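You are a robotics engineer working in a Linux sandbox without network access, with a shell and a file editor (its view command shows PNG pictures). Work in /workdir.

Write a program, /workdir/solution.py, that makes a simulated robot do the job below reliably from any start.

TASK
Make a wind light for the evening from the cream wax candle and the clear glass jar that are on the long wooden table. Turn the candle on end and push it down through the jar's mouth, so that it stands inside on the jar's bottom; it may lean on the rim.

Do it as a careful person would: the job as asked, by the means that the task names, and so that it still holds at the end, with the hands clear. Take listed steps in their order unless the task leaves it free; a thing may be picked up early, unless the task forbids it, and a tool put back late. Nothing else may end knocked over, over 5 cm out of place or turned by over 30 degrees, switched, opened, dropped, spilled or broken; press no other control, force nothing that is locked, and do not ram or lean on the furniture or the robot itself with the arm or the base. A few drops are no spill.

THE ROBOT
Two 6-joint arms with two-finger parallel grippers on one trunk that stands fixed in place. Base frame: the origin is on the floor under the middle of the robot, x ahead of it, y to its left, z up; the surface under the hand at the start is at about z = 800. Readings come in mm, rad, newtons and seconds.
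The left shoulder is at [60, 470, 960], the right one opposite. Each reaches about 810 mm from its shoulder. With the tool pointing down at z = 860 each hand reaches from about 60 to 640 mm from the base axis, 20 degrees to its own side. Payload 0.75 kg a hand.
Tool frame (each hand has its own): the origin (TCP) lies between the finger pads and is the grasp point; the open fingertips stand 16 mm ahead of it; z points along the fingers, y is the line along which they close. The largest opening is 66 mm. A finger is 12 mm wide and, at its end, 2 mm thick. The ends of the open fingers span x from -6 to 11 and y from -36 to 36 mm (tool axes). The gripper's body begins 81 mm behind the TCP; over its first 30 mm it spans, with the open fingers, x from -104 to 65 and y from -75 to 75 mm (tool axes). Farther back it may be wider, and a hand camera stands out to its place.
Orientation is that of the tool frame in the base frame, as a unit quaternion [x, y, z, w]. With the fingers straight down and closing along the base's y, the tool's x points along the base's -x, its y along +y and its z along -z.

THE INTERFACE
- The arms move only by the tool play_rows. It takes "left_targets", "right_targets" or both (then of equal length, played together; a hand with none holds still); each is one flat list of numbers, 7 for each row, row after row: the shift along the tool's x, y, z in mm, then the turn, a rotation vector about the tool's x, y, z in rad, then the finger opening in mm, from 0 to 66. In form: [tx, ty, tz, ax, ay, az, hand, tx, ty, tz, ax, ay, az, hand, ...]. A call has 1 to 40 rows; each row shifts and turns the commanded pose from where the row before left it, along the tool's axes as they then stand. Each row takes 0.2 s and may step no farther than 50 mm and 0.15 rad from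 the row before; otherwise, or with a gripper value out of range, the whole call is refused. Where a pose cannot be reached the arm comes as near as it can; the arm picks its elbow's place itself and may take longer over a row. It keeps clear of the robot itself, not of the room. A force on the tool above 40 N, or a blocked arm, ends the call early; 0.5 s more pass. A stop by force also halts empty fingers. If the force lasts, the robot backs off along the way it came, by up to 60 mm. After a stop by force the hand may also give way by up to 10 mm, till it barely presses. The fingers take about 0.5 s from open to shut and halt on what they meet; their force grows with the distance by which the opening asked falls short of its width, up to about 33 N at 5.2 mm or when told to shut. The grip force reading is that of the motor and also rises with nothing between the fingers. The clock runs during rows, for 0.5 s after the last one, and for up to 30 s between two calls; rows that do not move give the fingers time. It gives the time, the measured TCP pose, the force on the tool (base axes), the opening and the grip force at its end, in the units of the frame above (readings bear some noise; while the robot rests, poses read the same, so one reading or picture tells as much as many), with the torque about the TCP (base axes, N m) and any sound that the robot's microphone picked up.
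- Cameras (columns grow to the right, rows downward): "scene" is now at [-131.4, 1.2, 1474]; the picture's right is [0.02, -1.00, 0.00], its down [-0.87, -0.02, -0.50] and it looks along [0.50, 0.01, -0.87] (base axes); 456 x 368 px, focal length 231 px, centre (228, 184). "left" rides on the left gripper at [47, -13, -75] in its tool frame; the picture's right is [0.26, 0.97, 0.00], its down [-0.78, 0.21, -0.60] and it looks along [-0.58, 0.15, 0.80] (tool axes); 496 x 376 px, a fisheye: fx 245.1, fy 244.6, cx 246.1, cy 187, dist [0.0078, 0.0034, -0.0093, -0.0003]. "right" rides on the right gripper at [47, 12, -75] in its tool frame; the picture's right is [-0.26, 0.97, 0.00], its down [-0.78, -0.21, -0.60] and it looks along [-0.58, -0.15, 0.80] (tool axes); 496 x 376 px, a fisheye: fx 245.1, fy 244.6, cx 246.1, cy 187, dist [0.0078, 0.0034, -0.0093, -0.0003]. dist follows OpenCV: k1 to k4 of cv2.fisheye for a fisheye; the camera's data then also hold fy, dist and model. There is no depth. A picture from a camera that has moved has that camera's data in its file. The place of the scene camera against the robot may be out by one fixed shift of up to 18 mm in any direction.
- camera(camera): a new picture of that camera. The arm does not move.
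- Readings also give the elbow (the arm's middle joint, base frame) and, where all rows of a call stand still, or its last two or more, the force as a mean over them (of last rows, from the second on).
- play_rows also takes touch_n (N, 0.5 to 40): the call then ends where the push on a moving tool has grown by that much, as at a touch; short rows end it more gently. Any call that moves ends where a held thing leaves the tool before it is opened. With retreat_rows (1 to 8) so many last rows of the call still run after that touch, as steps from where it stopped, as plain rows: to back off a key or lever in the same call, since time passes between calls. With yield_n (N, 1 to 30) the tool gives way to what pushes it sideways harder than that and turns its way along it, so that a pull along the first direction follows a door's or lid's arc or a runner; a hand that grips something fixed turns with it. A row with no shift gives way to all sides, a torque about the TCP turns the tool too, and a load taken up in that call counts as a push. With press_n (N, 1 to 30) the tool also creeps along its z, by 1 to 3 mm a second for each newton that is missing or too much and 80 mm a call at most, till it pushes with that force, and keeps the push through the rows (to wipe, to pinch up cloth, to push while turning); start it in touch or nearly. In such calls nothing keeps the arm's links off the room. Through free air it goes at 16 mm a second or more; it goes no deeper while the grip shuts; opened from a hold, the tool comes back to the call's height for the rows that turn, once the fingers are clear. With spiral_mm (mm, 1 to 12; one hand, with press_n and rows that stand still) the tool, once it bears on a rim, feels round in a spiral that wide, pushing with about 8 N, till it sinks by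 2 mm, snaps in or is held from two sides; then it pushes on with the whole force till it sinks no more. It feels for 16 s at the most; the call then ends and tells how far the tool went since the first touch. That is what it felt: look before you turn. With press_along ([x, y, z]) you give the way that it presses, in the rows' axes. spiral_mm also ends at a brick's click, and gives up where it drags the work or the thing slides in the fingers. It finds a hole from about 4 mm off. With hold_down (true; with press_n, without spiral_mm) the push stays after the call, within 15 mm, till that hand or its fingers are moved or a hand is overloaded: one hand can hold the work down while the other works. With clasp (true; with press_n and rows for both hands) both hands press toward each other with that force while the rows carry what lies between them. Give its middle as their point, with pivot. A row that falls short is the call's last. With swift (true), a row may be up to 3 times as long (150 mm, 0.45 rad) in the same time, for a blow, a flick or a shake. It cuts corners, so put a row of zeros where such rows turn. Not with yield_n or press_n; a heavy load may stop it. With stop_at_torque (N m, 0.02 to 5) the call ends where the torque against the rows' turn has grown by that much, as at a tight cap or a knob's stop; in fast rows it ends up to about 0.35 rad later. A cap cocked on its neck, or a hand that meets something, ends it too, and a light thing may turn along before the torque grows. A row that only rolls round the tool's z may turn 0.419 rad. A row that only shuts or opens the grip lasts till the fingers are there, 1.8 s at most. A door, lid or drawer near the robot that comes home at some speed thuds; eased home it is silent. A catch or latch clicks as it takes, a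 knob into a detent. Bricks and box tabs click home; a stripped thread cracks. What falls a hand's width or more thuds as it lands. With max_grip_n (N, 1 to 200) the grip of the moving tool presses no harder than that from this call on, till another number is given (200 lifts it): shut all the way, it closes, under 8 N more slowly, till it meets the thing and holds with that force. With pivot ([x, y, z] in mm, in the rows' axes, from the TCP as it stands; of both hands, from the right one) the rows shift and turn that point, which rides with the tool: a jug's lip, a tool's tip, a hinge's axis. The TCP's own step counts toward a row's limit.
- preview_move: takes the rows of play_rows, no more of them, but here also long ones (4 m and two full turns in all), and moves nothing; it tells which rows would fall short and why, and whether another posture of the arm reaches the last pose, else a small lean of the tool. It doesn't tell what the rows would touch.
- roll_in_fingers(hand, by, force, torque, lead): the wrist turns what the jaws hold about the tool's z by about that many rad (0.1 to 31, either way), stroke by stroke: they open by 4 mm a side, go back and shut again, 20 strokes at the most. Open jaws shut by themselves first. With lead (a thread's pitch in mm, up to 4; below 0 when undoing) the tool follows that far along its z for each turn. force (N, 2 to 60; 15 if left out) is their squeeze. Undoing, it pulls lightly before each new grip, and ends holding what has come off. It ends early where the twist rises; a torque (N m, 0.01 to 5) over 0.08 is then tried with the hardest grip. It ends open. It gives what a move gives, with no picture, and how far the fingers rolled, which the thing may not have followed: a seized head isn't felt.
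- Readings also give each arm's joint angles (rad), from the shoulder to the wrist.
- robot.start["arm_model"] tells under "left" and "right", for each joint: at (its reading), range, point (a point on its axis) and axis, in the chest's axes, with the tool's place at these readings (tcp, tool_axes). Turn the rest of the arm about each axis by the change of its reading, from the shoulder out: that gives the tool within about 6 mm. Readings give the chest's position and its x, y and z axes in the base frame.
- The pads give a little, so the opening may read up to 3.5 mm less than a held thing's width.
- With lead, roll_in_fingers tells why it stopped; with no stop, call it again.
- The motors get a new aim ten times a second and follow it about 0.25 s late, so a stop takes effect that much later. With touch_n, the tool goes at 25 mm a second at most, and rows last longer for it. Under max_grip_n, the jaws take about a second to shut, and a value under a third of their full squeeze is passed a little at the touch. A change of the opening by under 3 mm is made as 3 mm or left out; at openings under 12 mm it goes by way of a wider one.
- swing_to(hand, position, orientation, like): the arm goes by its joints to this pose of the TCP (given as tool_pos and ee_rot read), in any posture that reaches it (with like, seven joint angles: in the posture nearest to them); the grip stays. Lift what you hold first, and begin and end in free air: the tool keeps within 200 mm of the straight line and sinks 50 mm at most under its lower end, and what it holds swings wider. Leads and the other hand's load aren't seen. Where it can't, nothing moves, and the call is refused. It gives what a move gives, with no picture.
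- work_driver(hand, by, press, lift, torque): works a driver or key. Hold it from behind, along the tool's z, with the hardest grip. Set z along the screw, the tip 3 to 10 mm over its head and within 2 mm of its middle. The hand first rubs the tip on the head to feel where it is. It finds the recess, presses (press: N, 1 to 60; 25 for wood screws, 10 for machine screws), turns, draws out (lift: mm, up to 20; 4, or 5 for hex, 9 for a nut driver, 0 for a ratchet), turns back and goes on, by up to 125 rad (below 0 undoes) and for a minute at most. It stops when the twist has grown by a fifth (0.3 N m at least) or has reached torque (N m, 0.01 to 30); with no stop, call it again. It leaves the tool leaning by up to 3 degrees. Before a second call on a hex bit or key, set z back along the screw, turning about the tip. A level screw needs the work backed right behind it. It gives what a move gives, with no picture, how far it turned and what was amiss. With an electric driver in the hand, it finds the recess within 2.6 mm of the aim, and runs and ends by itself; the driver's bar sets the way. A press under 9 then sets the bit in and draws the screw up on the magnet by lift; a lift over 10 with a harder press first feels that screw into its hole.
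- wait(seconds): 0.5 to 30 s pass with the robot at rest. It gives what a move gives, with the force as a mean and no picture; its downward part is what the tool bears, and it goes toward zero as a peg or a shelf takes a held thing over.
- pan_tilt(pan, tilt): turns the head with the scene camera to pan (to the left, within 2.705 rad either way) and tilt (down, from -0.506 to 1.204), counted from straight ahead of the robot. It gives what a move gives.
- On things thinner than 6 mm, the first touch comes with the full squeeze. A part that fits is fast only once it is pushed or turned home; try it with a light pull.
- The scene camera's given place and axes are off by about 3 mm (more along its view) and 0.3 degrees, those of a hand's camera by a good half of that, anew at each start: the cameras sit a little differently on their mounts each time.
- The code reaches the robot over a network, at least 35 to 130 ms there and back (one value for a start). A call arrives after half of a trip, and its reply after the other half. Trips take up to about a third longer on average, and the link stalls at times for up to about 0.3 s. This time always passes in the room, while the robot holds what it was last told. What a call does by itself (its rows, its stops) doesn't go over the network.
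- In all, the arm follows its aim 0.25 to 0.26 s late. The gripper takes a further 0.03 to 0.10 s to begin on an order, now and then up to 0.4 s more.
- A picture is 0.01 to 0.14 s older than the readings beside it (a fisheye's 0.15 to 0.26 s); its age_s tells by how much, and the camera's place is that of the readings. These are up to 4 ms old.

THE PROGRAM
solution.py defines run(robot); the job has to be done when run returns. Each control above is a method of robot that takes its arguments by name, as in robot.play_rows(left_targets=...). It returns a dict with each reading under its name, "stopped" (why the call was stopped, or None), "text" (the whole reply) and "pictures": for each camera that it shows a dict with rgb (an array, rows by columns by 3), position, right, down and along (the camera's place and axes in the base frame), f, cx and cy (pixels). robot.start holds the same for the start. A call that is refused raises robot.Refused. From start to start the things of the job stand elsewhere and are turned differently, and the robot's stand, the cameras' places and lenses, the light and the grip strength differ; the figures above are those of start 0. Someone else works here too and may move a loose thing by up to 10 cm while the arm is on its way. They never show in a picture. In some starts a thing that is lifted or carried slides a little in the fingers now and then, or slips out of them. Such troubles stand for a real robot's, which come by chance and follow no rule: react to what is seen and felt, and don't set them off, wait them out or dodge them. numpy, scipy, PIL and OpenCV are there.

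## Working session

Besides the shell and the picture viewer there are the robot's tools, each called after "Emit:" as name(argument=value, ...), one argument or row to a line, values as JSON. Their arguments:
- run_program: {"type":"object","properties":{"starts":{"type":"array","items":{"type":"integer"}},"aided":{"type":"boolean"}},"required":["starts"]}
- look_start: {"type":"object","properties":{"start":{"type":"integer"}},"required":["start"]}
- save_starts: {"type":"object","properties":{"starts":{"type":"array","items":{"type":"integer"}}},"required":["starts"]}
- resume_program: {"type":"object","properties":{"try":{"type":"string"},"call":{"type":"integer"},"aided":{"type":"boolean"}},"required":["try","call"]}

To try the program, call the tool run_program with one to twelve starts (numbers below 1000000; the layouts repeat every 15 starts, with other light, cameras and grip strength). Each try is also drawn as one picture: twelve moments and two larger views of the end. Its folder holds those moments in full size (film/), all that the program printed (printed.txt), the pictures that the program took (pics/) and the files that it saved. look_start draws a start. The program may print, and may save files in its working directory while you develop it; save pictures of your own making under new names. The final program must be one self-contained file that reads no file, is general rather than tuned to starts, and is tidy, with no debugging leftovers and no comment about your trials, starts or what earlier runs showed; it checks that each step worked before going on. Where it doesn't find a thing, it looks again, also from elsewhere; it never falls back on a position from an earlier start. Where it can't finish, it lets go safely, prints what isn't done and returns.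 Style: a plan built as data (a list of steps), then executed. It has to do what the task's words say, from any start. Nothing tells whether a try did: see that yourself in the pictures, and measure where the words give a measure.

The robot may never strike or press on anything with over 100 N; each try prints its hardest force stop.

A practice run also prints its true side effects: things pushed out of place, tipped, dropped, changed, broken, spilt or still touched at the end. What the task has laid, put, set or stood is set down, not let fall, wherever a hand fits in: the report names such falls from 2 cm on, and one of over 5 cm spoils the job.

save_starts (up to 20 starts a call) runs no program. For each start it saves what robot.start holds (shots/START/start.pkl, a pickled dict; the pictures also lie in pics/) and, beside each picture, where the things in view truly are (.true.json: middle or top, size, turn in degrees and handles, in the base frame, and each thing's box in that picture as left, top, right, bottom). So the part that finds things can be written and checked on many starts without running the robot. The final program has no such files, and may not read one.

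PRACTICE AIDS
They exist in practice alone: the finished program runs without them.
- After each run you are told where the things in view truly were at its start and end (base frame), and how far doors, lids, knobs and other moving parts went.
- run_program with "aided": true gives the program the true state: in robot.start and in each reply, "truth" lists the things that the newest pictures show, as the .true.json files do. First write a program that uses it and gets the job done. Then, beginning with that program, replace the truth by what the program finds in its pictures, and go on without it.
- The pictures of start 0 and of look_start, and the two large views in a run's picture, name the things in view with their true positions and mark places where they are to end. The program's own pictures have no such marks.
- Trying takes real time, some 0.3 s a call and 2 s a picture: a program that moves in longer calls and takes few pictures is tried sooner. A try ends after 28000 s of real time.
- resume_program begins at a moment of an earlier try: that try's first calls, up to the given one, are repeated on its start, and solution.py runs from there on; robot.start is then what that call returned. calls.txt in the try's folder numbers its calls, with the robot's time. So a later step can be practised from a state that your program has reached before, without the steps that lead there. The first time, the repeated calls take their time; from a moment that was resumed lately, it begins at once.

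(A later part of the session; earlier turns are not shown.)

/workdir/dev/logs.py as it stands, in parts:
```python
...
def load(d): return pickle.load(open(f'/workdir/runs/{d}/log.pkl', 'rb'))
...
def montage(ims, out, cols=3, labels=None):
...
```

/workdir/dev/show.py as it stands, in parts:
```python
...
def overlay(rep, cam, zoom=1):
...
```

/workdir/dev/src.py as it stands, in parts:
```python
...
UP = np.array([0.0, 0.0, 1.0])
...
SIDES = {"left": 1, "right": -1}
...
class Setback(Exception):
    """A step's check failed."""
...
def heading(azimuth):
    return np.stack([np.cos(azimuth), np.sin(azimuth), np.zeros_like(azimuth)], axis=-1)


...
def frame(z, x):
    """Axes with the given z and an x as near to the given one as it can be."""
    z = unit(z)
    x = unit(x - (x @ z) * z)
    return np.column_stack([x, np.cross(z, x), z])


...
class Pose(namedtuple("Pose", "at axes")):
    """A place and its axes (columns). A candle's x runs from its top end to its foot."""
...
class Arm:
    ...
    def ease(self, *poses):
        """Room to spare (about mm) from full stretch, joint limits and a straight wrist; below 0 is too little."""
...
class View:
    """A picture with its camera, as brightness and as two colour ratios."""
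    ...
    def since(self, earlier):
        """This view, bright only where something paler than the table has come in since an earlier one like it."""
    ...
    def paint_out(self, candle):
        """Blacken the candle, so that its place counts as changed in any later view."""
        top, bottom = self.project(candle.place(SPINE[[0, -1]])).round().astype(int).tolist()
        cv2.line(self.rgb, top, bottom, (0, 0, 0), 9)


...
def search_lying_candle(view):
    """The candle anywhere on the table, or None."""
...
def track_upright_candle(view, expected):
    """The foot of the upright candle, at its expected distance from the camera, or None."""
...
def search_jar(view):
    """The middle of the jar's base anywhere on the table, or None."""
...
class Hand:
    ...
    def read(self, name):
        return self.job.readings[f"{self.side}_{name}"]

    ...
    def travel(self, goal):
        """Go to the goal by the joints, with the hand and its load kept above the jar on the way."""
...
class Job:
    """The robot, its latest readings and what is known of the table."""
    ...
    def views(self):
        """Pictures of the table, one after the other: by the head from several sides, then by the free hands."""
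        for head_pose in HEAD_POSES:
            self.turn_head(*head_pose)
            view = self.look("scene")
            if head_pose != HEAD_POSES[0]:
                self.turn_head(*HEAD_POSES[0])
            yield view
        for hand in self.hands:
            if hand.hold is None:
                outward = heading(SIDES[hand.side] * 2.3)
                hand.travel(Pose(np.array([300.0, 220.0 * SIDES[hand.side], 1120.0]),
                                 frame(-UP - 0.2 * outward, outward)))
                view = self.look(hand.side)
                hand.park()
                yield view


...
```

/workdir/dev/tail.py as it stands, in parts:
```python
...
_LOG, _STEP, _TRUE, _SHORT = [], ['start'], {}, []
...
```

```bash
cd /workdir; cat > dev/t16.py <<'E'
import sys, glob, os; sys.path.insert(0, '/workdir/dev')
from show import *
np.set_printoptions(precision=1, suppress=True, linewidth=200)
from collections import Counter
cnt=Counter()
for d in sorted(x for p in sys.argv[1:] for x in glob.glob(f'runs/{p}_*')):
    log = logs.load(os.path.basename(d)); b=None
    for n,(tag,rep) in enumerate(log):
        if d.endswith('010_start7') and n>127: break
        for nm,a,r in rep.get('seen',[]):
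            v=View(list(rep['pictures'].values())[0])
            if nm=='search_lying_candle':
                c=search_lying_candle(v); cnt[nm]+=1
                if (c is None)!=(r is None) or c is not None and np.linalg.norm(c.at-r[0])>3: print(d[5:],n,nm,r and r[0],c and c.at)
                if r is not None: b=v; b.paint_out(Pose(*r))
            if nm=='search_jar':
                c=search_jar(v); cnt[nm]+=1
                if (c is None)!=(r is None) or c is not None and np.linalg.norm(c-r)>1.5: print(d[5:],n,tag,nm,r,c)
            if nm=='track_upright_candle':
                c=track_upright_candle(v.since(b),Pose(*a[0])); cnt[nm]+=1
                if (c is None)!=(r is None) or c is not None and np.linalg.norm(c-r)>2.5: print(d[5:],n,tag,nm,r,c)
print(cnt)
E
python dev/t16.py 009 010 | cut -c1-150
```

```text
009_start3 93 centre_over_mouth track_upright_candle [ 426.5 -144.9  969.1] [ 424.1 -144.4  966.4]
009_start3 111 enter_mouth track_upright_candle [ 437.2 -133.6  894.9] [ 433.  -135.   891.3]
Counter({'search_jar': 137, 'track_upright_candle': 73, 'search_lying_candle': 41})
```

```bash
cd /workdir; cat > dev/faults.py <<'E'

# ---- fault injection, chosen by the true place of the candle at the start
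_run2 = run
def run(robot):
    global ROUNDS, search_lying_candle, search_jar, foot_offset, turn_on_end
    c = [t for t in robot.start['truth'] if t['name'] == 'wax candle'][0]['centre']
    near = lambda x, y: abs(c[0] - x) < 8 and abs(c[1] - y) < 8
    if near(295, -161) or near(440, 45) or near(497, -232):      # blind head: the hands must find things
        f, g = search_lying_candle, search_jar
        def search_lying_candle(v):
            r = f(v); return r if 'dist' in v.lens else None
        def search_jar(v):
            r = g(v); return r if 'dist' in v.lens or _STEP[0] != 'survey' or len(_LOG) > 30 else None
    if near(360, -98) or near(356, -208):                         # aim at the rim once
        h, n = foot_offset, [0]
        def foot_offset(job, hand):
            r = h(job, hand)
            if not any('rim' in s or 'mouth' in s for s in _SHORT) and _STEP[0] == 'centre_over_mouth':
                r = r + ([0, 38, 0] if near(360, -98) else [36, 0, 0])
            return r
    if near(433, -160):                                           # give up with the candle in the hand
        ROUNDS = 1
        def foot_offset(job, hand): raise Setback('injected')
    _run2(robot)
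E
cat dev/src.py dev/tail.py dev/faults.py > solution.py; python -c "import solution"
```

```text
(no output)
```

Emit:
run_program(
  starts=[0,1,4,2,6,9],
  aided=true,
)

```text
start 0: the program ran to its end; ended at 128 s after 105 calls; force stops 0; side effects: none; picture: runs/011_start0/film.png
truly, at the start (base frame, mm): wax candle middle [295.0, -161.0, 809.0], turned 92.0 degrees; jar top [414.0, 71.0, 806.0], turned 177.0 degrees; preserving jar middle [414.0, 71.0, 858.0], turned 177.0 degrees; quilted pot pad middle [690.0, -215.0, 807.0]
truly, at the end (base frame, mm): wax candle middle [417.0, 71.0, 896.0], turned -26.0 degrees; jar top [414.0, 71.0, 806.0], turned 177.0 degrees; preserving jar middle [414.0, 71.0, 858.0], turned 177.0 degrees
['survey: the candle is not to be seen', 'centre_over_mouth: the jar has been moved'] The candle stands in the jar.

start 1: the program ran to its end; ended at 262 s after 202 calls; force stops 0; side effects: none; picture: runs/011_start1/film.png
truly, at the start (base frame, mm): wax candle middle [440.0, 45.0, 809.0], turned 79.0 degrees; jar top [561.0, 269.0, 806.0], turned -159.0 degrees; preserving jar middle [561.0, 269.0, 858.0], turned -159.0 degrees; quilted pot pad middle [690.0, -165.0, 807.0]
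truly, at the end (base frame, mm): wax candle middle [557.0, 268.0, 896.0], turned -46.0 degrees; jar top [561.0, 269.0, 806.0], turned -159.0 degrees; preserving jar middle [561.0, 269.0, 858.0], turned -159.0 degrees
['lift_candle: the candle slipped out of the fingers', 'lift_candle: the candle slipped out of the fingers', 'lift_candle: the candle slipped out of the fingers'] The candle stands in the jar.

start 4: the program ran to its end; ended at 105 s after 90 calls; force stops 0; side effects: none; picture: runs/011_start4/film.png
truly, at the start (base frame, mm): wax candle middle [497.0, -232.0, 809.0], turned 63.0 degrees; jar top [424.0, 26.0, 806.0], turned -58.0 degrees; preserving jar middle [424.0, 26.0, 858.0], turned -58.0 degrees
truly, at the end (base frame, mm): wax candle middle [432.0, 29.0, 896.0], turned -8.0 degrees; jar top [424.0, 26.0, 806.0], turned -58.0 degrees
['centre_over_mouth: the jar has been moved'] The candle stands in the jar.

start 2: the program ran to its end; ended at 144 s after 132 calls; force stops 0; side effects: none; picture: runs/011_start2/film.png
truly, at the start (base frame, mm): wax candle middle [360.0, -98.0, 809.0], turned -116.0 degrees; jar top [408.0, 77.0, 806.0], turned 56.0 degrees; preserving jar middle [408.0, 77.0, 858.0], turned 56.0 degrees; quilted pot pad middle [690.0, -165.0, 807.0]
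truly, at the end (base frame, mm): wax candle middle [410.0, 76.0, 896.0], turned -120.0 degrees; jar top [408.0, 77.0, 806.0], turned 55.0 degrees; preserving jar middle [408.0, 77.0, 858.0], turned 55.0 degrees
['lift_candle: the candle slipped out of the fingers', "enter_mouth: the candle met the jar's rim"] The candle stands in the jar.

start 6: the program ran to its end; ended at 115 s after 112 calls; force stops 0; side effects: none; picture: runs/011_start6/film.png
truly, at the start (base frame, mm): wax candle middle [356.0, -208.0, 809.0], turned -74.0 degrees; jar top [385.0, 110.0, 806.0], turned -124.0 degrees; preserving jar middle [385.0, 110.0, 858.0], turned -124.0 degrees; quilted pot pad middle [690.0, -165.0, 807.0]
truly, at the end (base frame, mm): wax candle middle [395.0, 114.0, 896.0], turned -63.0 degrees; jar top [385.0, 110.0, 806.0], turned -124.0 degrees; preserving jar middle [385.0, 110.0, 858.0], turned -124.0 degrees
["enter_mouth: the candle met the jar's rim"] The candle stands in the jar.

start 9: the program ran to its end; ended at 77 s after 55 calls; force stops 0; side effects: none; picture: runs/011_start9/film.png
truly, at the start (base frame, mm): wax candle middle [433.0, -160.0, 809.0], turned 103.0 degrees; jar top [320.0, 48.0, 806.0], turned 12.0 degrees; preserving jar middle [320.0, 48.0, 858.0], turned 12.0 degrees; quilted pot pad middle [690.0, -115.0, 807.0]
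truly, at the end (base frame, mm): wax candle middle [323.0, -205.0, 809.0], turned -59.0 degrees; jar top [320.0, 48.0, 806.0], turned 12.0 degrees
['centre_over_mouth: injected'] Not done: the candle does not stand in the jar.
```

```bash
cd /workdir; sed -n 1,45p runs/011_start0/out.txt | grep -v play | cut -c1-210; echo; grep -n -B2 -A3 '## lift_candle' runs/011_start1/out.txt | cut -c1-150
```

```text
## draw_back call 0 []
## survey call 0 []
    search_jar [4] [414.6  70.  800. ] [] 0.1s
    search_lying_candle [4] <[ 293.8 -162.9  808.7] x[ -2. 100.  -0.]> [array([100., 100., 100.,  70.])] 0.1s
    search_jar [6] [414.4  72.  800. ] [] 0.1s
    search_lying_candle [6] <[ 293.1 -161.3  808.7] x[ -2. 100.   0.]> [array([100., 100., 100.,  69.])] 0.1s
    search_jar [9] [413.9  68.9 800. ] [] 0.1s
    search_lying_candle [9] <[ 293.3 -164.5  808.7] x[ -3. 100.  -0.]> [array([100., 100., 100.,  69.])] 0.1s
    search_jar [12] [419.2  91.1 800. ] [] 0.1s
    search_lying_candle [12] None [array([67., 78., 22., 10.]), array([56., 78., 44., 11.]), array([60., 78., 67.,  7.]), array([ 60.,  33., 100.,   9.]), array([ 58., 100.,  33.,   8.]), array([ 62.,  33., 100
    search_jar [15] None [] 0.1s
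    search_lying_candle [15] None [array([88., 56., 89., 27.]), array([65.,  0., 33., 22.]), array([ 77., 100.,  67.,  22.]), array([ 69., 100.,  44.,  -6.]), array([ 69., 100.,  78.,  -6.]), array([83., 11., 2
Setback: the candle is not to be seen.
## draw_back call 16 []
## survey call 16 []
    search_jar [18] [415.2  70.3 800. ] [] 0.1s
    search_lying_candle [18] <[ 293.8 -163.   808.7] x[ -2. 100.  -0.]> [array([100., 100., 100.,  69.])] 0.1s
    search_jar [20] [415.2  72.1 800. ] [] 0.1s
    search_lying_candle [20] <[ 293.2 -161.3  808.7] x[ -2. 100.   0.]> [array([100., 100., 100.,  69.])] 0.1s
    search_jar [23] [412.5  67.8 800. ] [] 0.1s
    search_lying_candle [23] <[ 293.2 -164.5  808.7] x[ -3. 100.  -0.]> [array([100., 100., 100.,  68.])] 0.1s
    search_jar [26] [418.8  92.8 800. ] [] 0.1s
    search_lying_candle [26] None [array([58., 78., 56.,  6.]), array([62., 78., 44.,  7.]), array([62., 89., 56.,  5.]), array([ 62., 100.,  33.,   6.]), array([ 69., 100.,  33.,   6.]), array([ 62., 100.,  33
    search_jar [29] [741.9 398.1 800. ] [] 0.2s
    search_lying_candle [29] <[ 286.3 -172.2  808.7] x[ -6. 100.   0.]> [array([ 96., 100.,  11.,  60.]), array([ 96., 100.,  11.,  61.]), array([ 96., 100.,  11.,  60.]), array([90., 11., 89., 32.]), array([88
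## hover_over_candle call 30 ['right', '<[ 286.3 -172.2  808.7] x[ -6. 100.   0.]>', '0.24434609527920614']
    track_lying_candle [32] <[ 286.9 -166.6  811.4] x[ -5. 100.  -4.]> [array([ 96., 100., 100.,  53.])] 0.0s
## close_in call 32 ['right', '0.24434609527920614']
    track_lying_candle [35] <[ 292.6 -166.4  807.2] x[ -4. 100.  -5.]> [array([ 98., 100., 100.,  62.])] 0.0s
    track_lying_candle [38] <[ 293.7 -165.4  806.8] x[ -4. 100.  -3.]> [array([100., 100., 100.,  49.])] 0.0s

42-    track_lying_candle [37] <[436.2  46.6 808.8] x[-20. -98.  -3.]> [array([100., 100., 100.,  53.])] 0.0s
43-  play l 3 t 47.3 [451.2 107.6 816.6] lag [1.5 0.6 3.4] F [-8.9, 7.6, 4.0] w 18.5
44:## lift_candle call 39 ['left']
45-  play l 6 t 49.8 [447.1 110.2 849.1] lag [0. 0. 0.] F [-4.6, 3.8, -0.4] w 0.0
46-Setback: the candle slipped out of the fingers.
47-## draw_back call 40 []
--
92-    track_lying_candle [77] <[428.2  51.6 809.9] x[-18. -98.  -3.]> [array([100., 100., 100.,  49.])] 0.0s
93-  play l 3 t 100.4 [439.2 111.1 817.6] lag [ 2.4 -1.3  7.4] F [-7.9, 7.2, 2.5] w 18.5
94:## lift_candle call 79 ['left']
95-  play l 6 t 102.4 [433.4 114.9 849.4] lag [ -3.4   2.5 -15.8] F [-1.8, 1.3, -9.2] w 18.5
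96-    track_held_candle [81] <[-57.   -1.6  22.2] x[-96.   1.  27.]> [] 0.4s
97-  play l 7 t 105.5 [437.3 111.7 972.3] lag [0. 0. 0.] F [-2.8, 2.0, -0.7] w 0.0
--
137-    track_lying_candle [112] <[418.2  78.5 810.5] x[-23. -97.  -3.]> [array([100., 100., 100.,  52.])] 0.0s
138-  play l 3 t 146.6 [431.9 136.5 816.4] lag [ 1.6 -3.4  8.3] F [6.5, -5.5, 11.1] w 18.5
139:## lift_candle call 114 ['left']
140-  play l 6 t 149.3 [426.3 141.  848.6] lag [0. 0. 0.] F [-0.7, 0.0, 0.1] w 0.0
141-Setback: the candle slipped out of the fingers.
142-## draw_back call 115 []
--
188-    track_lying_candle [153] <[409.6  86.9 810.6] x[-22. -97.  -3.]> [array([100., 100., 100.,  50.])] 0.0s
189-  play l 3 t 200.3 [425.8 146.1 817.3] lag [ 3.2 -1.1  6.1] F [-1.4, 1.1, 5.8] w 18.5
190:## lift_candle call 155 ['left']
191-  play l 6 t 202.3 [418.7 150.1 851.2] lag [ -3.9   2.9 -15. ] F [-1.5, 2.5, -8.5] w 18.5
192-    track_held_candle [157] <[-60.1  -2.5  14.3] x[-99.  -1.  15.]> [] 0.4s
193-  play l 7 t 204.8 [422.1 148.5 972.5] lag [ -0.5   1.3 -16.6] F [-2.2, 0.7, -9.8] w 18.5
```

```bash
cd /workdir; python - <<'E'
import sys; sys.path.insert(0,'dev')
from show import *
ims=[];lab=[]
for d in ['011_start0','011_start1','011_start4']:
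    log=logs.load(d); k=0
    for n,(tag,rep) in enumerate(log):
        if tag=='survey' and n<45:
            for c in rep['pictures']:
                if c!='scene' or (d=='011_start0' and n<13 and n>5): ims.append(overlay(rep,c)); lab.append(f'{d} {n} {c}')
logs.montage(ims,'m.png',3,lab)
E
```

```text
(no output)
```

View /workdir/pics/m.png

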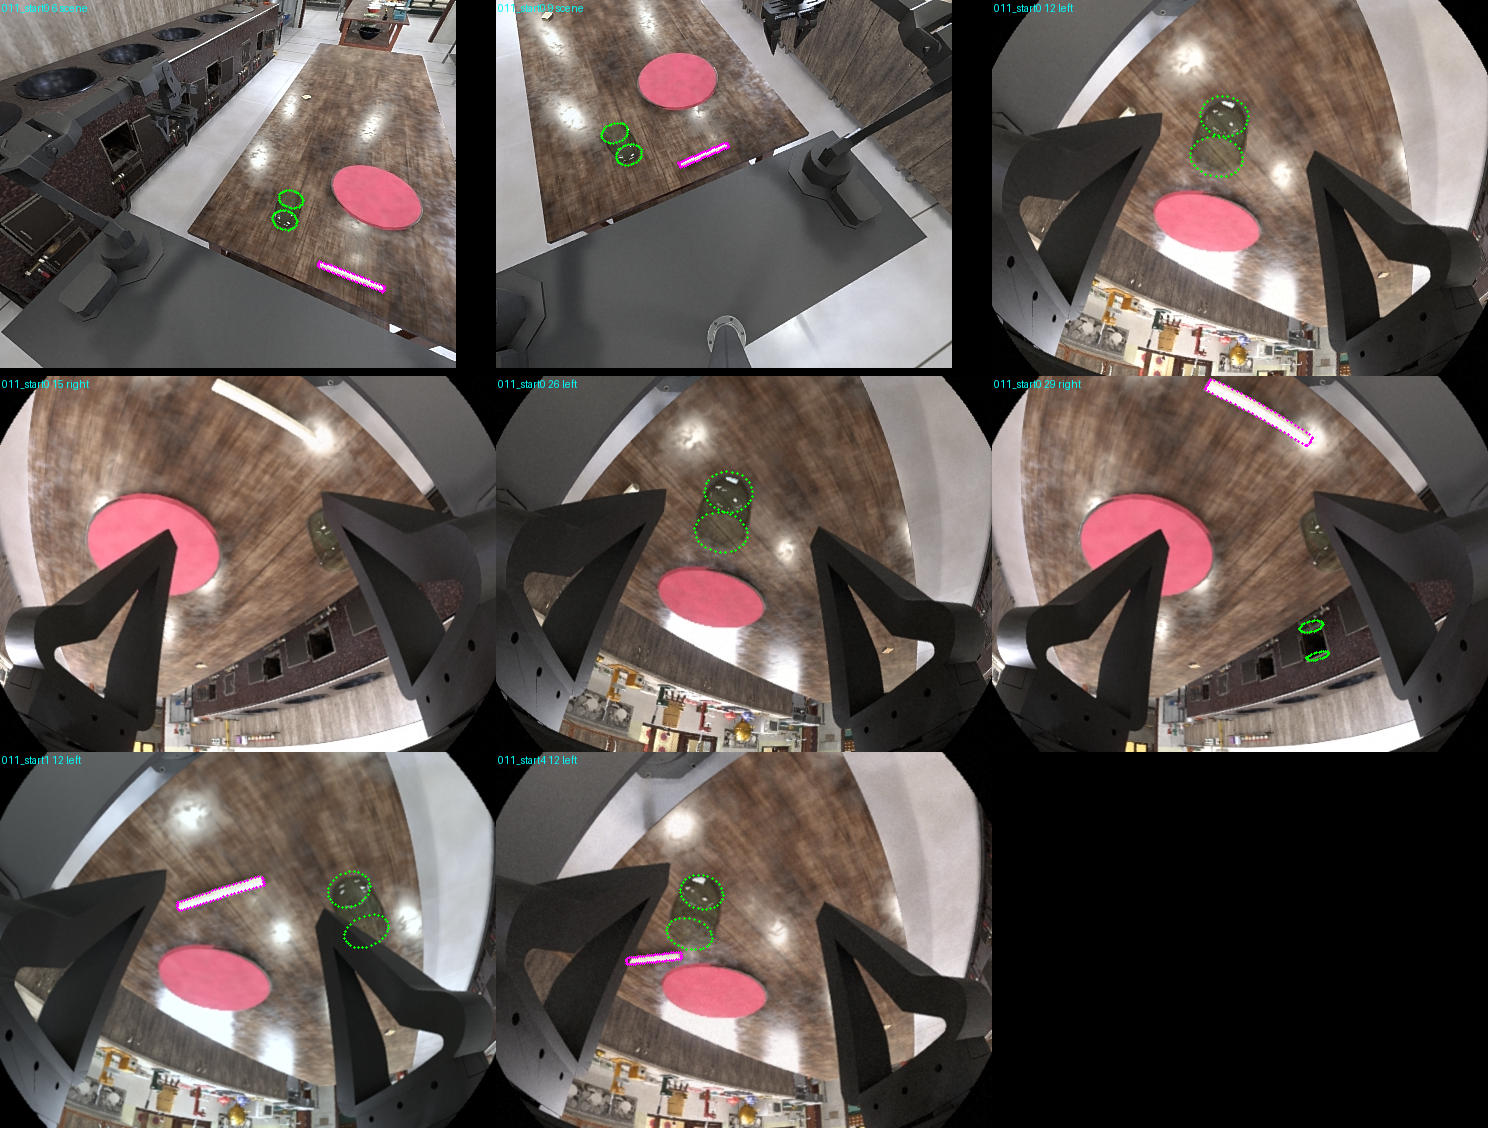

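```bash
cd /workdir; cat dev/t8.py; for r in 009 010 011; do python dev/t8.py $r; done | cut -c1-170
```

```text
import sys, glob, os; sys.path.insert(0, '/workdir/dev')
from show import *
np.set_printoptions(precision=1, suppress=True, linewidth=200)
for d in sorted(glob.glob(f'runs/{sys.argv[1]}_*'), key=lambda x: int(x.split('start')[1])):
    log = logs.load(os.path.basename(d))
    for n, (tag, rep) in enumerate(log):
        if tag == 'grip_candle' and rep['call'] == 'play_rows':
            side = list(rep['kw'])[0].split('_')[0]
            zs = []; k = n
            while log[k][0] in ('grip_candle', 'reach_table'):
                zs.append(log[k][1][f'{side}_tool_pos'][2]); k -= 1
            zs = zs[::-1]; touch = min(zs[:int(np.argmax(zs))] or [0])
            tool = Pose(np.array(rep[f'{side}_tool_pos']), Rotation.from_quat(rep[f'{side}_ee_rot']).as_matrix())
            c0 = [r for nm, a, r in log[n - 1][1].get('seen', []) if nm == 'track_lying_candle']
            if not c0 or c0[0] is None: c0 = [a[0] for nm, a, r in log[n - 1][1]['seen']]
            h = tool.inverse().carrying(Pose(*c0[0])); dep = lambda h: 16 - (h.at[2] - h.at[0] * h.axes[2, 0] / h.axes[0, 0])
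            hs = [(a[1], r) for k in range(n, min(n + 5, len(log))) for nm, a, r in log[k][1].get('seen', []) if nm == 'track_held_candle']
            slip = any(log[k][1][f'{side}_grip_width'] < 5 for k in range(n, min(n + 7, len(log))))
            print(d[9:], side[0], 'touch', touch, 'above', round(zs[-1] - touch, 1), 'F', rep[f'{side}_force'], 'y', h.at[1].round(1), 'depth', dep(h).round(1), [dep(Pose(*x)).round(1) if x else None for x in (hs[0] if hs else ())], 'w', rep[f'{side}_grip_width'], rep[f'{side}_grip_force'], 'SLIP' * slip)
start0 r touch 817.7 above 1.0 F [2.9, 1.3, 11.0] y -0.9 depth 6.2 [np.float64(6.3), np.float64(6.3)] w 18.6 32.8 
start1 l touch 816.5 above 2.1 F [3.8, -1.8, 7.1] y -0.9 depth 8.5 [np.float64(9.0), None] w 18.5 33.3 
start2 r touch 818.0 above 1.9 F [4.4, 3.7, 9.9] y 1.0 depth 6.2 [np.float64(6.1), np.float64(6.1)] w 18.7 27.8 
start3 r touch 817.5 above 0.4 F [3.5, 1.2, 10.8] y -0.7 depth 8.6 [np.float64(8.2), np.float64(8.2)] w 18.6 24.5 SLIP
start3 r touch 817.5 above 2.3 F [-0.1, -0.6, 5.5] y -1.6 depth 8.1 [np.float64(7.6), np.float64(7.6)] w 18.9 22.5 
start4 r touch 818.7 above 0.7 F [5.0, 2.7, 6.1] y -1.0 depth 8.5 [np.float64(8.5), np.float64(8.5)] w 18.6 28.5 
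start5 r touch 0 above 816.7 F [-0.7, 0.1, 6.3] y -1.8 depth 10.9 [np.float64(10.9), np.float64(10.8)] w 18.7 23.0 
start6 r touch 815.0 above 1.4 F [-6.7, -4.2, 4.7] y -0.2 depth 4.0 [np.float64(3.6), np.float64(3.6)] w 18.6 28.5 
start7 r touch 815.0 above 1.2 F [-0.5, -2.4, 6.2] y 4.1 depth 5.8 [np.float64(5.7), np.float64(5.7)] w 18.8 28.9 
start7 l touch 821.8 above 2.2 F [-0.7, -1.6, 6.5] y 2.9 depth 2.9 [np.float64(3.5), np.float64(3.5)] w 18.8 29.1 SLIP
start7 l touch 821.6 above 0.8 F [0.0, -1.1, 7.3] y 3.2 depth 4.3 [np.float64(4.9), np.float64(4.9)] w 18.8 29.1 
start8 r touch 813.9 above 1.5 F [-0.7, 0.0, 8.6] y 2.1 depth 5.4 [np.float64(5.6), np.float64(5.6)] w 18.8 24.4 
start9 r touch 817.9 above 0.6 F [-7.9, -3.4, 3.8] y -1.0 depth 6.8 [np.float64(6.5), np.float64(6.5)] w 18.5 33.0 
start10 r touch 817.7 above 1.2 F [-3.8, -3.2, 5.0] y -0.2 depth 6.5 [] w 18.5 30.8 SLIP
start10 r touch 817.7 above 1.9 F [4.0, 3.9, 7.1] y -0.9 depth 3.4 [np.float64(6.2), None] w 18.5 31.1 SLIP
start10 r touch 820.9 above 2.0 F [-7.3, -2.9, 5.6] y 0.4 depth 7.3 [np.float64(6.9), np.float64(6.9)] w 18.5 31.3 
start11 r touch 816.3 above 1.5 F [5.9, -0.1, 8.3] y 0.5 depth 10.3 [np.float64(9.7), np.float64(9.7)] w 18.6 32.8 
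start3 r touch 817.7 above 1.1 F [-2.1, -1.8, 5.2] y 0.5 depth 7.4 [] w 18.6 23.4 SLIP
start3 r touch 817.6 above 1.4 F [0.2, -0.4, 6.6] y -1.6 depth 7.6 [] w 18.9 24.3 SLIP
start3 r touch 816.9 above 1.2 F [-1.2, -0.6, 6.2] y -0.5 depth 9.2 [np.float64(8.8), np.float64(8.8)] w 18.6 24.2 
start7 r touch 815.0 above 0.7 F [-3.3, -2.6, 5.6] y 3.3 depth 6.0 [np.float64(6.4), np.float64(6.4)] w 18.5 29.0 
start7 l touch 821.7 above 0.6 F [2.1, -3.2, 7.7] y -0.1 depth 5.2 [np.float64(5.1), np.float64(5.1)] w 18.5 28.6 
start8 r touch 814.5 above 0.9 F [-3.3, -8.3, 3.5] y 2.6 depth 7.2 [np.float64(6.9), np.float64(6.9)] w 18.8 25.0 
start10 r touch 817.7 above 1.2 F [-3.7, -3.9, 5.8] y -1.3 depth 6.8 [np.float64(7.4), None] w 18.5 30.9 
start12 r touch 818.5 above 1.5 F [-4.0, -2.4, 5.2] y 0.9 depth 9.1 [np.float64(8.6), np.float64(8.6)] w 18.9 20.4 
start13 l touch 821.6 above 2.0 F [-0.8, 1.0, 5.7] y 2.0 depth 2.6 [np.float64(2.6), np.float64(2.7)] w 18.7 29.4 
start14 r touch 818.7 above 0.9 F [-5.5, -3.0, 2.0] y -0.1 depth 6.8 [np.float64(6.9), np.float64(6.9)] w 18.6 32.7 
start14 l touch 816.5 above 1.1 F [2.6, -5.8, 7.8] y -1.7 depth 5.2 [np.float64(5.2), None] w 18.6 30.8 
start15 r touch 818.1 above 2.4 F [-4.6, -4.1, 3.4] y -0.6 depth 4.7 [np.float64(4.7), np.float64(4.7)] w 18.6 32.8 
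start16 l touch 816.4 above 0.0 F [-4.2, 2.9, 4.9] y 1.4 depth 9.7 [np.float64(10.7), np.float64(10.7)] w 18.7 27.6 
start17 r touch 817.1 above 1.7 F [0.3, 2.8, 9.5] y -0.5 depth 9.2 [np.float64(9.3), np.float64(9.3)] w 18.4 30.5 
start18 r touch 817.7 above -0.2 F [1.3, 2.5, 7.0] y 0.7 depth 7.7 [] w 18.6 32.5 SLIP
start18 r touch 817.6 above 1.6 F [-2.7, -0.9, 5.6] y 0.1 depth 6.5 [np.float64(8.0), None] w 18.6 33.4 
start19 r touch 818.8 above 2.0 F [-0.8, 0.5, 6.8] y -1.8 depth 8.2 [np.float64(8.3), np.float64(8.3)] w 18.9 21.2 
start0 r touch 817.8 above 0.4 F [-0.4, 0.2, 6.4] y -1.5 depth 6.8 [np.float64(6.8), np.float64(6.8)] w 18.6 33.2 
start1 l touch 816.5 above 0.1 F [-8.9, 7.6, 4.0] y -2.2 depth 9.8 [] w 18.5 33.1 SLIP
start1 l touch 816.4 above 1.2 F [-7.9, 7.2, 2.5] y -0.0 depth 9.7 [np.float64(10.0), np.float64(10.0)] w 18.5 33.1 SLIP
start1 l touch 0 above 816.4 F [6.5, -5.5, 11.1] y -0.5 depth 11.8 [] w 18.5 33.3 SLIP
start1 l touch 816.4 above 0.9 F [-1.4, 1.1, 5.8] y -2.8 depth 11.1 [np.float64(11.1), np.float64(11.1)] w 18.5 33.3 
start2 r touch 818.1 above 1.3 F [5.5, 4.8, 10.5] y 0.2 depth 6.9 [] w 18.7 27.6 SLIP
start2 r touch 818.0 above 1.7 F [-1.6, -4.7, 3.1] y -0.2 depth 6.5 [np.float64(6.1), np.float64(6.1)] w 18.7 28.3 
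start4 r touch 818.6 above 1.0 F [4.2, 2.0, 7.4] y 0.6 depth 8.7 [np.float64(8.1), np.float64(8.1)] w 18.6 28.8 
start6 r touch 814.8 above 1.9 F [-6.2, -3.7, 4.4] y 1.5 depth 3.8 [np.float64(3.5), np.float64(3.5)] w 18.6 28.1 
start9 r touch 818.0 above 0.6 F [-1.2, -1.4, 6.3] y -0.5 depth 7.1 [np.float64(7.1), np.float64(7.1)] w 18.5 33.0 
```

```bash
cd /workdir; python - <<'E'
s=open('dev/src.py').read()
a='''                outward = heading(SIDES[hand.side] * 2.3)
                hand.travel(Pose(np.array([300.0, 220.0 * SIDES[hand.side], 1120.0]),
                                 frame(-UP - 0.2 * outward, outward)))
'''
b='''                sense = SIDES[hand.side]
                hand.travel(Pose(np.array([300.0, 220.0 * sense, 1120.0]), frame(-UP, heading(2.3 * sense))))
'''
assert s.count(a)==1
open('dev/src.py','w').write(s.replace(a,b))
E
python - <<'E'
import ast,re,sys,pickle
src=open('/workdir/dev/src.py').read(); t=ast.parse(src)
names=[n.name for n in ast.walk(t) if isinstance(n,(ast.FunctionDef,ast.ClassDef))]
for n in t.body:
    if isinstance(n,ast.Assign):
        names+=[x.id for x in ast.walk(n.targets[0]) if isinstance(x,ast.Name)]
    if isinstance(n,(ast.Import,ast.ImportFrom)): names+=[a.asname or a.name for a in n.names]
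print('unused',[n for n in names if len(re.findall(r'\b'+n+r'\b',src))<2])
print('longest',max(map(len,src.splitlines())),'lines',len(src.splitlines()))
print([l for l in src.splitlines() if re.search(r'open\(|truth|pickle|start \d|print\(',l)])
sys.path.insert(0,'/workdir/dev'); from src import *
class R: start=pickle.load(open('/workdir/shots/0/start.pkl','rb'))
j=Job(R)
for h in j.hands:
    s=SIDES[h.side]; print(h.arm.ease(Pose(np.array([300.0,220.0*s,1120.0]),frame(-UP,heading(2.3*s)))))
E
cp dev/src.py solution.py
```

```text
unused ['run']
longest 120 lines 971
['            print(f"Setback: {setback}.")', '            print("The candle stands in the jar.")', '        print(f"The hands could not be cleared away: {setback}.")', '    print("Not done: the candle does not stand in the jar.")']
31.248401563640606
31.253630829301095
```

Emit:
run_program(
  starts=[120,121,122,123,124,125,126,127,128,129,130,131],
)

```text
start 120: the program ran to its end; ended at 87 s after 78 calls; force stops 0; side effects: none; picture: runs/012_start120/film.png
truly, at the start (base frame, mm): wax candle middle [295.0, -161.0, 809.0], turned 92.0 degrees; jar top [414.0, 71.0, 806.0], turned 177.0 degrees; preserving jar middle [414.0, 71.0, 858.0], turned 177.0 degrees; quilted pot pad middle [690.0, -215.0, 807.0]
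truly, at the end (base frame, mm): wax candle middle [418.0, 75.0, 896.0], turned -68.0 degrees; jar top [414.0, 71.0, 806.0], turned 177.0 degrees; preserving jar middle [414.0, 71.0, 858.0], turned 177.0 degrees
The candle stands in the jar.

start 121: the program ran to its end; ended at 95 s after 76 calls; force stops 0; side effects: none; picture: runs/012_start121/film.png
truly, at the start (base frame, mm): wax candle middle [440.0, 45.0, 809.0], turned 79.0 degrees; jar top [561.0, 269.0, 806.0], turned -159.0 degrees; preserving jar middle [561.0, 269.0, 858.0], turned -159.0 degrees; quilted pot pad middle [690.0, -165.0, 807.0]
truly, at the end (base frame, mm): wax candle middle [557.0, 267.0, 896.0], turned 109.0 degrees; jar top [561.0, 269.0, 806.0], turned -159.0 degrees; preserving jar middle [561.0, 269.0, 858.0], turned -159.0 degrees
The candle stands in the jar.

start 122: the program ran to its end; ended at 87 s after 73 calls; force stops 0; side effects: none; picture: runs/012_start122/film.png
truly, at the start (base frame, mm): wax candle middle [360.0, -98.0, 809.0], turned -116.0 degrees; jar top [408.0, 77.0, 806.0], turned 56.0 degrees; preserving jar middle [408.0, 77.0, 858.0], turned 56.0 degrees
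truly, at the end (base frame, mm): wax candle middle [411.0, 79.0, 896.0], turned -120.0 degrees; jar top [408.0, 77.0, 806.0], turned 56.0 degrees; preserving jar middle [408.0, 77.0, 858.0], turned 56.0 degrees
The candle stands in the jar.

start 123: the program ran to its end; ended at 92 s after 86 calls; force stops 0; side effects: none; picture: runs/012_start123/film.png
truly, at the start (base frame, mm): wax candle middle [404.0, -271.0, 809.0], turned 26.0 degrees; jar top [424.0, -132.0, 806.0], turned 97.0 degrees; preserving jar middle [424.0, -132.0, 858.0], turned 97.0 degrees
truly, at the end (base frame, mm): wax candle middle [427.0, -132.0, 896.0], turned -76.0 degrees; jar top [424.0, -132.0, 806.0], turned 97.0 degrees; preserving jar middle [424.0, -132.0, 858.0], turned 97.0 degrees
Setback: the candle has gone from under the hand.
The candle stands in the jar.

start 124: the program ran to its end; ended at 124 s after 104 calls; force stops 0; side effects: none; picture: runs/012_start124/film.png
truly, at the start (base frame, mm): wax candle middle [497.0, -232.0, 809.0], turned 63.0 degrees; jar top [424.0, 26.0, 806.0], turned -58.0 degrees; preserving jar middle [424.0, 26.0, 858.0], turned -58.0 degrees; quilted pot pad middle [740.0, -215.0, 807.0]
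truly, at the end (base frame, mm): wax candle middle [437.0, 30.0, 896.0], turned -94.0 degrees; jar top [424.0, 26.0, 806.0], turned -58.0 degrees
Setback: the candle slipped out of the fingers.
The candle stands in the jar.

start 125: the program ran to its end; ended at 77 s after 70 calls; force stops 0; side effects: none; picture: runs/012_start125/film.png
truly, at the start (base frame, mm): wax candle middle [415.0, -250.0, 809.0], turned -164.0 degrees; jar top [346.0, -25.0, 806.0], turned -97.0 degrees; preserving jar middle [346.0, -25.0, 858.0], turned -97.0 degrees
truly, at the end (base frame, mm): wax candle middle [350.0, -24.0, 896.0], turned -119.0 degrees; jar top [346.0, -25.0, 806.0], turned -97.0 degrees
The candle stands in the jar.

start 126: the program ran to its end; ended at 149 s after 121 calls; force stops 0; side effects: none; picture: runs/012_start126/film.png
truly, at the start (base frame, mm): wax candle middle [356.0, -208.0, 809.0], turned -74.0 degrees; jar top [385.0, 110.0, 806.0], turned -124.0 degrees; preserving jar middle [385.0, 110.0, 858.0], turned -124.0 degrees
truly, at the end (base frame, mm): wax candle middle [385.0, 108.0, 896.0], turned 143.0 degrees; jar top [385.0, 110.0, 806.0], turned -124.0 degrees; preserving jar middle [385.0, 110.0, 858.0], turned -124.0 degrees
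Setback: the candle slipped out of the fingers.
Setback: the candle has gone from under the hand.
The candle stands in the jar.

start 127: the program ran to its end; ended at 149 s after 124 calls; force stops 0; side effects: none; picture: runs/012_start127/film.png
truly, at the start (base frame, mm): wax candle middle [402.0, -138.0, 809.0], turned -113.0 degrees; jar top [483.0, 297.0, 806.0], turned -92.0 degrees; preserving jar middle [483.0, 297.0, 858.0], turned -92.0 degrees; quilted pot pad middle [690.0, -165.0, 807.0]
truly, at the end (base frame, mm): wax candle middle [496.0, 300.0, 896.0], turned 176.0 degrees; jar top [483.0, 297.0, 806.0], turned -92.0 degrees; preserving jar middle [483.0, 297.0, 858.0], turned -92.0 degrees
The candle stands in the jar.

start 128: the program ran to its end; ended at 90 s after 78 calls; force stops 0; side effects: none; picture: runs/012_start128/film.png
truly, at the start (base frame, mm): wax candle middle [294.0, -21.0, 809.0], turned 59.0 degrees; jar top [264.0, 203.0, 806.0], turned -100.0 degrees; preserving jar middle [264.0, 203.0, 858.0], turned -100.0 degrees; quilted pot pad middle [690.0, -165.0, 807.0]
truly, at the end (base frame, mm): wax candle middle [269.0, 203.0, 896.0], turned -143.0 degrees; jar top [264.0, 203.0, 806.0], turned -100.0 degrees; preserving jar middle [264.0, 203.0, 858.0], turned -100.0 degrees
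The candle stands in the jar.

start 129: the program ran to its end; ended at 90 s after 75 calls; force stops 0; side effects: none; picture: runs/012_start129/film.png
truly, at the start (base frame, mm): wax candle middle [433.0, -160.0, 809.0], turned 103.0 degrees; jar top [320.0, 48.0, 806.0], turned 12.0 degrees; preserving jar middle [320.0, 48.0, 858.0], turned 12.0 degrees
truly, at the end (base frame, mm): wax candle middle [327.0, 50.0, 896.0], turned -60.0 degrees; jar top [320.0, 48.0, 806.0], turned 12.0 degrees
The candle stands in the jar.

start 130: the program ran to its end; ended at 81 s after 75 calls; force stops 0; side effects: none; picture: runs/012_start130/film.png
truly, at the start (base frame, mm): wax candle middle [428.0, -222.0, 809.0], turned 156.0 degrees; jar top [447.0, 115.0, 806.0], turned -164.0 degrees; preserving jar middle [447.0, 115.0, 858.0], turned -164.0 degrees; quilted pot pad middle [690.0, -165.0, 807.0]
truly, at the end (base frame, mm): wax candle middle [458.0, 123.0, 896.0], turned -128.0 degrees; jar top [447.0, 115.0, 806.0], turned -164.0 degrees; preserving jar middle [447.0, 115.0, 858.0], turned -164.0 degrees
The candle stands in the jar.

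start 131: the program ran to its end; ended at 85 s after 73 calls; force stops 0; side effects: none; picture: runs/012_start131/film.png
truly, at the start (base frame, mm): wax candle middle [429.0, -307.0, 809.0], turned -97.0 degrees; jar top [317.0, -59.0, 806.0], turned -125.0 degrees; preserving jar middle [317.0, -59.0, 858.0], turned -125.0 degrees; quilted pot pad middle [690.0, -165.0, 807.0]
truly, at the end (base frame, mm): wax candle middle [320.0, -61.0, 896.0], turned -30.0 degrees; jar top [317.0, -59.0, 806.0], turned -125.0 degrees; preserving jar middle [317.0, -59.0, 858.0], turned -125.0 degrees
The candle stands in the jar.
```

View /workdir/runs/012_start126/film.png

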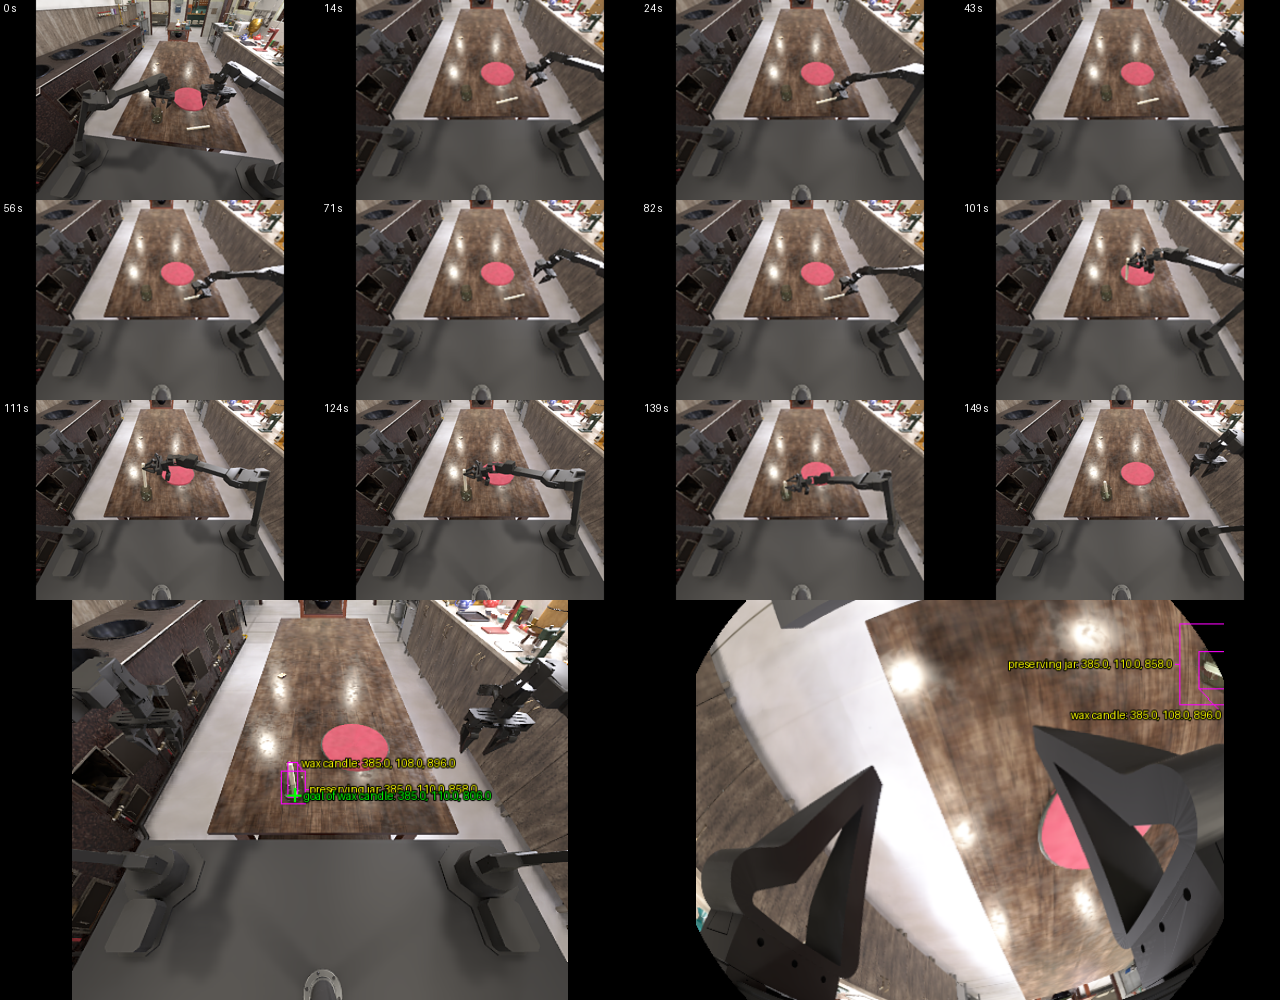

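Emit:
run_program(
  starts=[132,133,134,4501,4503,4507,4508,4511,4513,4514,77704,77709],
)

```text
start 132: the program ran to its end; ended at 88 s after 72 calls; force stops 0; side effects: none; picture: runs/013_start132/film.png
truly, at the start (base frame, mm): wax candle middle [326.0, -200.0, 809.0], turned 133.0 degrees; jar top [303.0, 28.0, 806.0], turned -49.0 degrees; preserving jar middle [303.0, 28.0, 858.0], turned -49.0 degrees
truly, at the end (base frame, mm): wax candle middle [307.0, 30.0, 896.0], turned -72.0 degrees; jar top [303.0, 28.0, 806.0], turned -49.0 degrees
The candle stands in the jar.

start 133: the program ran to its end; ended at 141 s after 121 calls; force stops 0; side effects: none; picture: runs/013_start133/film.png
truly, at the start (base frame, mm): wax candle middle [418.0, -183.0, 809.0], turned -89.0 degrees; jar top [434.0, 200.0, 806.0], turned -155.0 degrees; preserving jar middle [434.0, 200.0, 858.0], turned -155.0 degrees; quilted pot pad middle [690.0, -115.0, 807.0]
truly, at the end (base frame, mm): wax candle middle [438.0, 196.0, 896.0], turned 150.0 degrees; jar top [434.0, 200.0, 806.0], turned -155.0 degrees; preserving jar middle [434.0, 200.0, 858.0], turned -155.0 degrees
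The candle stands in the jar.

start 134: the program ran to its end; ended at 122 s after 109 calls; force stops 0; side effects: none; picture: runs/013_start134/film.png
truly, at the start (base frame, mm): wax candle middle [356.0, -213.0, 809.0], turned -106.0 degrees; jar top [472.0, 144.0, 806.0], turned -155.0 degrees; preserving jar middle [472.0, 144.0, 858.0], turned -155.0 degrees; quilted pot pad middle [690.0, -165.0, 807.0]
truly, at the end (base frame, mm): wax candle middle [480.0, 146.0, 896.0], turned -128.0 degrees; jar top [472.0, 144.0, 806.0], turned -155.0 degrees; preserving jar middle [472.0, 144.0, 858.0], turned -155.0 degrees
Setback: the candle slipped out of the fingers.
The candle stands in the jar.

start 4501: the program ran to its end; ended at 159 s after 130 calls; force stops 0; side effects: none; picture: runs/013_start4501/film.png
truly, at the start (base frame, mm): wax candle middle [440.0, 45.0, 809.0], turned 79.0 degrees; jar top [561.0, 269.0, 806.0], turned -159.0 degrees; preserving jar middle [561.0, 269.0, 858.0], turned -159.0 degrees; quilted pot pad middle [690.0, -165.0, 807.0]
truly, at the end (base frame, mm): wax candle middle [561.0, 269.0, 896.0], turned 57.0 degrees; jar top [561.0, 269.0, 806.0], turned -159.0 degrees; preserving jar middle [561.0, 269.0, 858.0], turned -159.0 degrees
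Setback: the candle has gone from under the hand.
The candle stands in the jar.

start 4503: the program ran to its end; ended at 81 s after 68 calls; force stops 0; side effects: none; picture: runs/013_start4503/film.png
truly, at the start (base frame, mm): wax candle middle [404.0, -271.0, 809.0], turned 26.0 degrees; jar top [424.0, -132.0, 806.0], turned 97.0 degrees; preserving jar middle [424.0, -132.0, 858.0], turned 97.0 degrees
truly, at the end (base frame, mm): wax candle middle [443.0, -134.0, 896.0], turned -90.0 degrees; jar top [424.0, -132.0, 806.0], turned 97.0 degrees; preserving jar middle [424.0, -132.0, 858.0], turned 97.0 degrees
The candle stands in the jar.

start 4507: the program ran to its end; ended at 149 s after 125 calls; force stops 0; side effects: none; picture: runs/013_start4507/film.png
truly, at the start (base frame, mm): wax candle middle [402.0, -138.0, 809.0], turned -113.0 degrees; jar top [483.0, 297.0, 806.0], turned -92.0 degrees; preserving jar middle [483.0, 297.0, 858.0], turned -92.0 degrees; quilted pot pad middle [690.0, -165.0, 807.0]
truly, at the end (base frame, mm): wax candle middle [491.0, 299.0, 896.0], turned -107.0 degrees; jar top [483.0, 297.0, 806.0], turned -92.0 degrees; preserving jar middle [483.0, 297.0, 858.0], turned -92.0 degrees
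The candle stands in the jar.

start 4508: the program ran to its end; ended at 103 s after 92 calls; force stops 0; side effects: none; picture: runs/013_start4508/film.png
truly, at the start (base frame, mm): wax candle middle [294.0, -21.0, 809.0], turned 58.0 degrees; jar top [264.0, 203.0, 806.0], turned -100.0 degrees; preserving jar middle [264.0, 203.0, 858.0], turned -100.0 degrees; quilted pot pad middle [690.0, -165.0, 807.0]
truly, at the end (base frame, mm): wax candle middle [266.0, 201.0, 896.0], turned -33.0 degrees; jar top [264.0, 203.0, 806.0], turned -100.0 degrees; preserving jar middle [264.0, 203.0, 858.0], turned -100.0 degrees
Setback: the candle has gone from under the hand.
The candle stands in the jar.

start 4511: the program ran to its end; ended at 85 s after 75 calls; force stops 0; side effects: none; picture: runs/013_start4511/film.png
truly, at the start (base frame, mm): wax candle middle [429.0, -307.0, 809.0], turned -97.0 degrees; jar top [317.0, -59.0, 806.0], turned -125.0 degrees; preserving jar middle [317.0, -59.0, 858.0], turned -125.0 degrees; quilted pot pad middle [690.0, -165.0, 807.0]
truly, at the end (base frame, mm): wax candle middle [322.0, -59.0, 896.0], turned -109.0 degrees; jar top [317.0, -59.0, 806.0], turned -125.0 degrees; preserving jar middle [317.0, -59.0, 858.0], turned -125.0 degrees
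The candle stands in the jar.

start 4513: the program ran to its end; ended at 176 s after 155 calls; force stops 0; side effects: none; picture: runs/013_start4513/film.png
truly, at the start (base frame, mm): wax candle middle [418.0, -183.0, 809.0], turned -89.0 degrees; jar top [434.0, 200.0, 806.0], turned -155.0 degrees; preserving jar middle [434.0, 200.0, 858.0], turned -155.0 degrees; quilted pot pad middle [690.0, -115.0, 807.0]
truly, at the end (base frame, mm): wax candle middle [438.0, 200.0, 896.0], turned 160.0 degrees; jar top [434.0, 200.0, 806.0], turned -155.0 degrees; preserving jar middle [434.0, 200.0, 858.0], turned -155.0 degrees
Setback: the candle is not between the fingers.
The candle stands in the jar.

start 4514: the program ran to its end; ended at 91 s after 77 calls; force stops 0; side effects: none; picture: runs/013_start4514/film.png
truly, at the start (base frame, mm): wax candle middle [356.0, -213.0, 809.0], turned -106.0 degrees; jar top [472.0, 144.0, 806.0], turned -155.0 degrees; preserving jar middle [472.0, 144.0, 858.0], turned -155.0 degrees
truly, at the end (base frame, mm): wax candle middle [482.0, 148.0, 896.0], turned -137.0 degrees; jar top [472.0, 144.0, 806.0], turned -155.0 degrees; preserving jar middle [472.0, 144.0, 858.0], turned -155.0 degrees
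The candle stands in the jar.

start 77704: the program ran to its end; ended at 100 s after 83 calls; force stops 0; side effects: none; picture: runs/013_start77704/film.png
truly, at the start (base frame, mm): wax candle middle [497.0, -232.0, 809.0], turned 63.0 degrees; jar top [424.0, 26.0, 806.0], turned -58.0 degrees; preserving jar middle [424.0, 26.0, 858.0], turned -58.0 degrees
truly, at the end (base frame, mm): wax candle middle [427.0, 29.0, 896.0], turned -61.0 degrees; jar top [424.0, 26.0, 806.0], turned -58.0 degrees
Setback: the candle has gone from under the hand.
The candle stands in the jar.

start 77709: the program ran to its end; ended at 108 s after 89 calls; force stops 0; side effects: none; picture: runs/013_start77709/film.png
truly, at the start (base frame, mm): wax candle middle [433.0, -160.0, 809.0], turned 103.0 degrees; jar top [320.0, 48.0, 806.0], turned 12.0 degrees; preserving jar middle [320.0, 48.0, 858.0], turned 12.0 degrees
truly, at the end (base frame, mm): wax candle middle [323.0, 55.0, 896.0], turned -69.0 degrees; jar top [320.0, 48.0, 806.0], turned 12.0 degrees
Setback: the candle has gone from under the hand.
The candle stands in the jar.
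```

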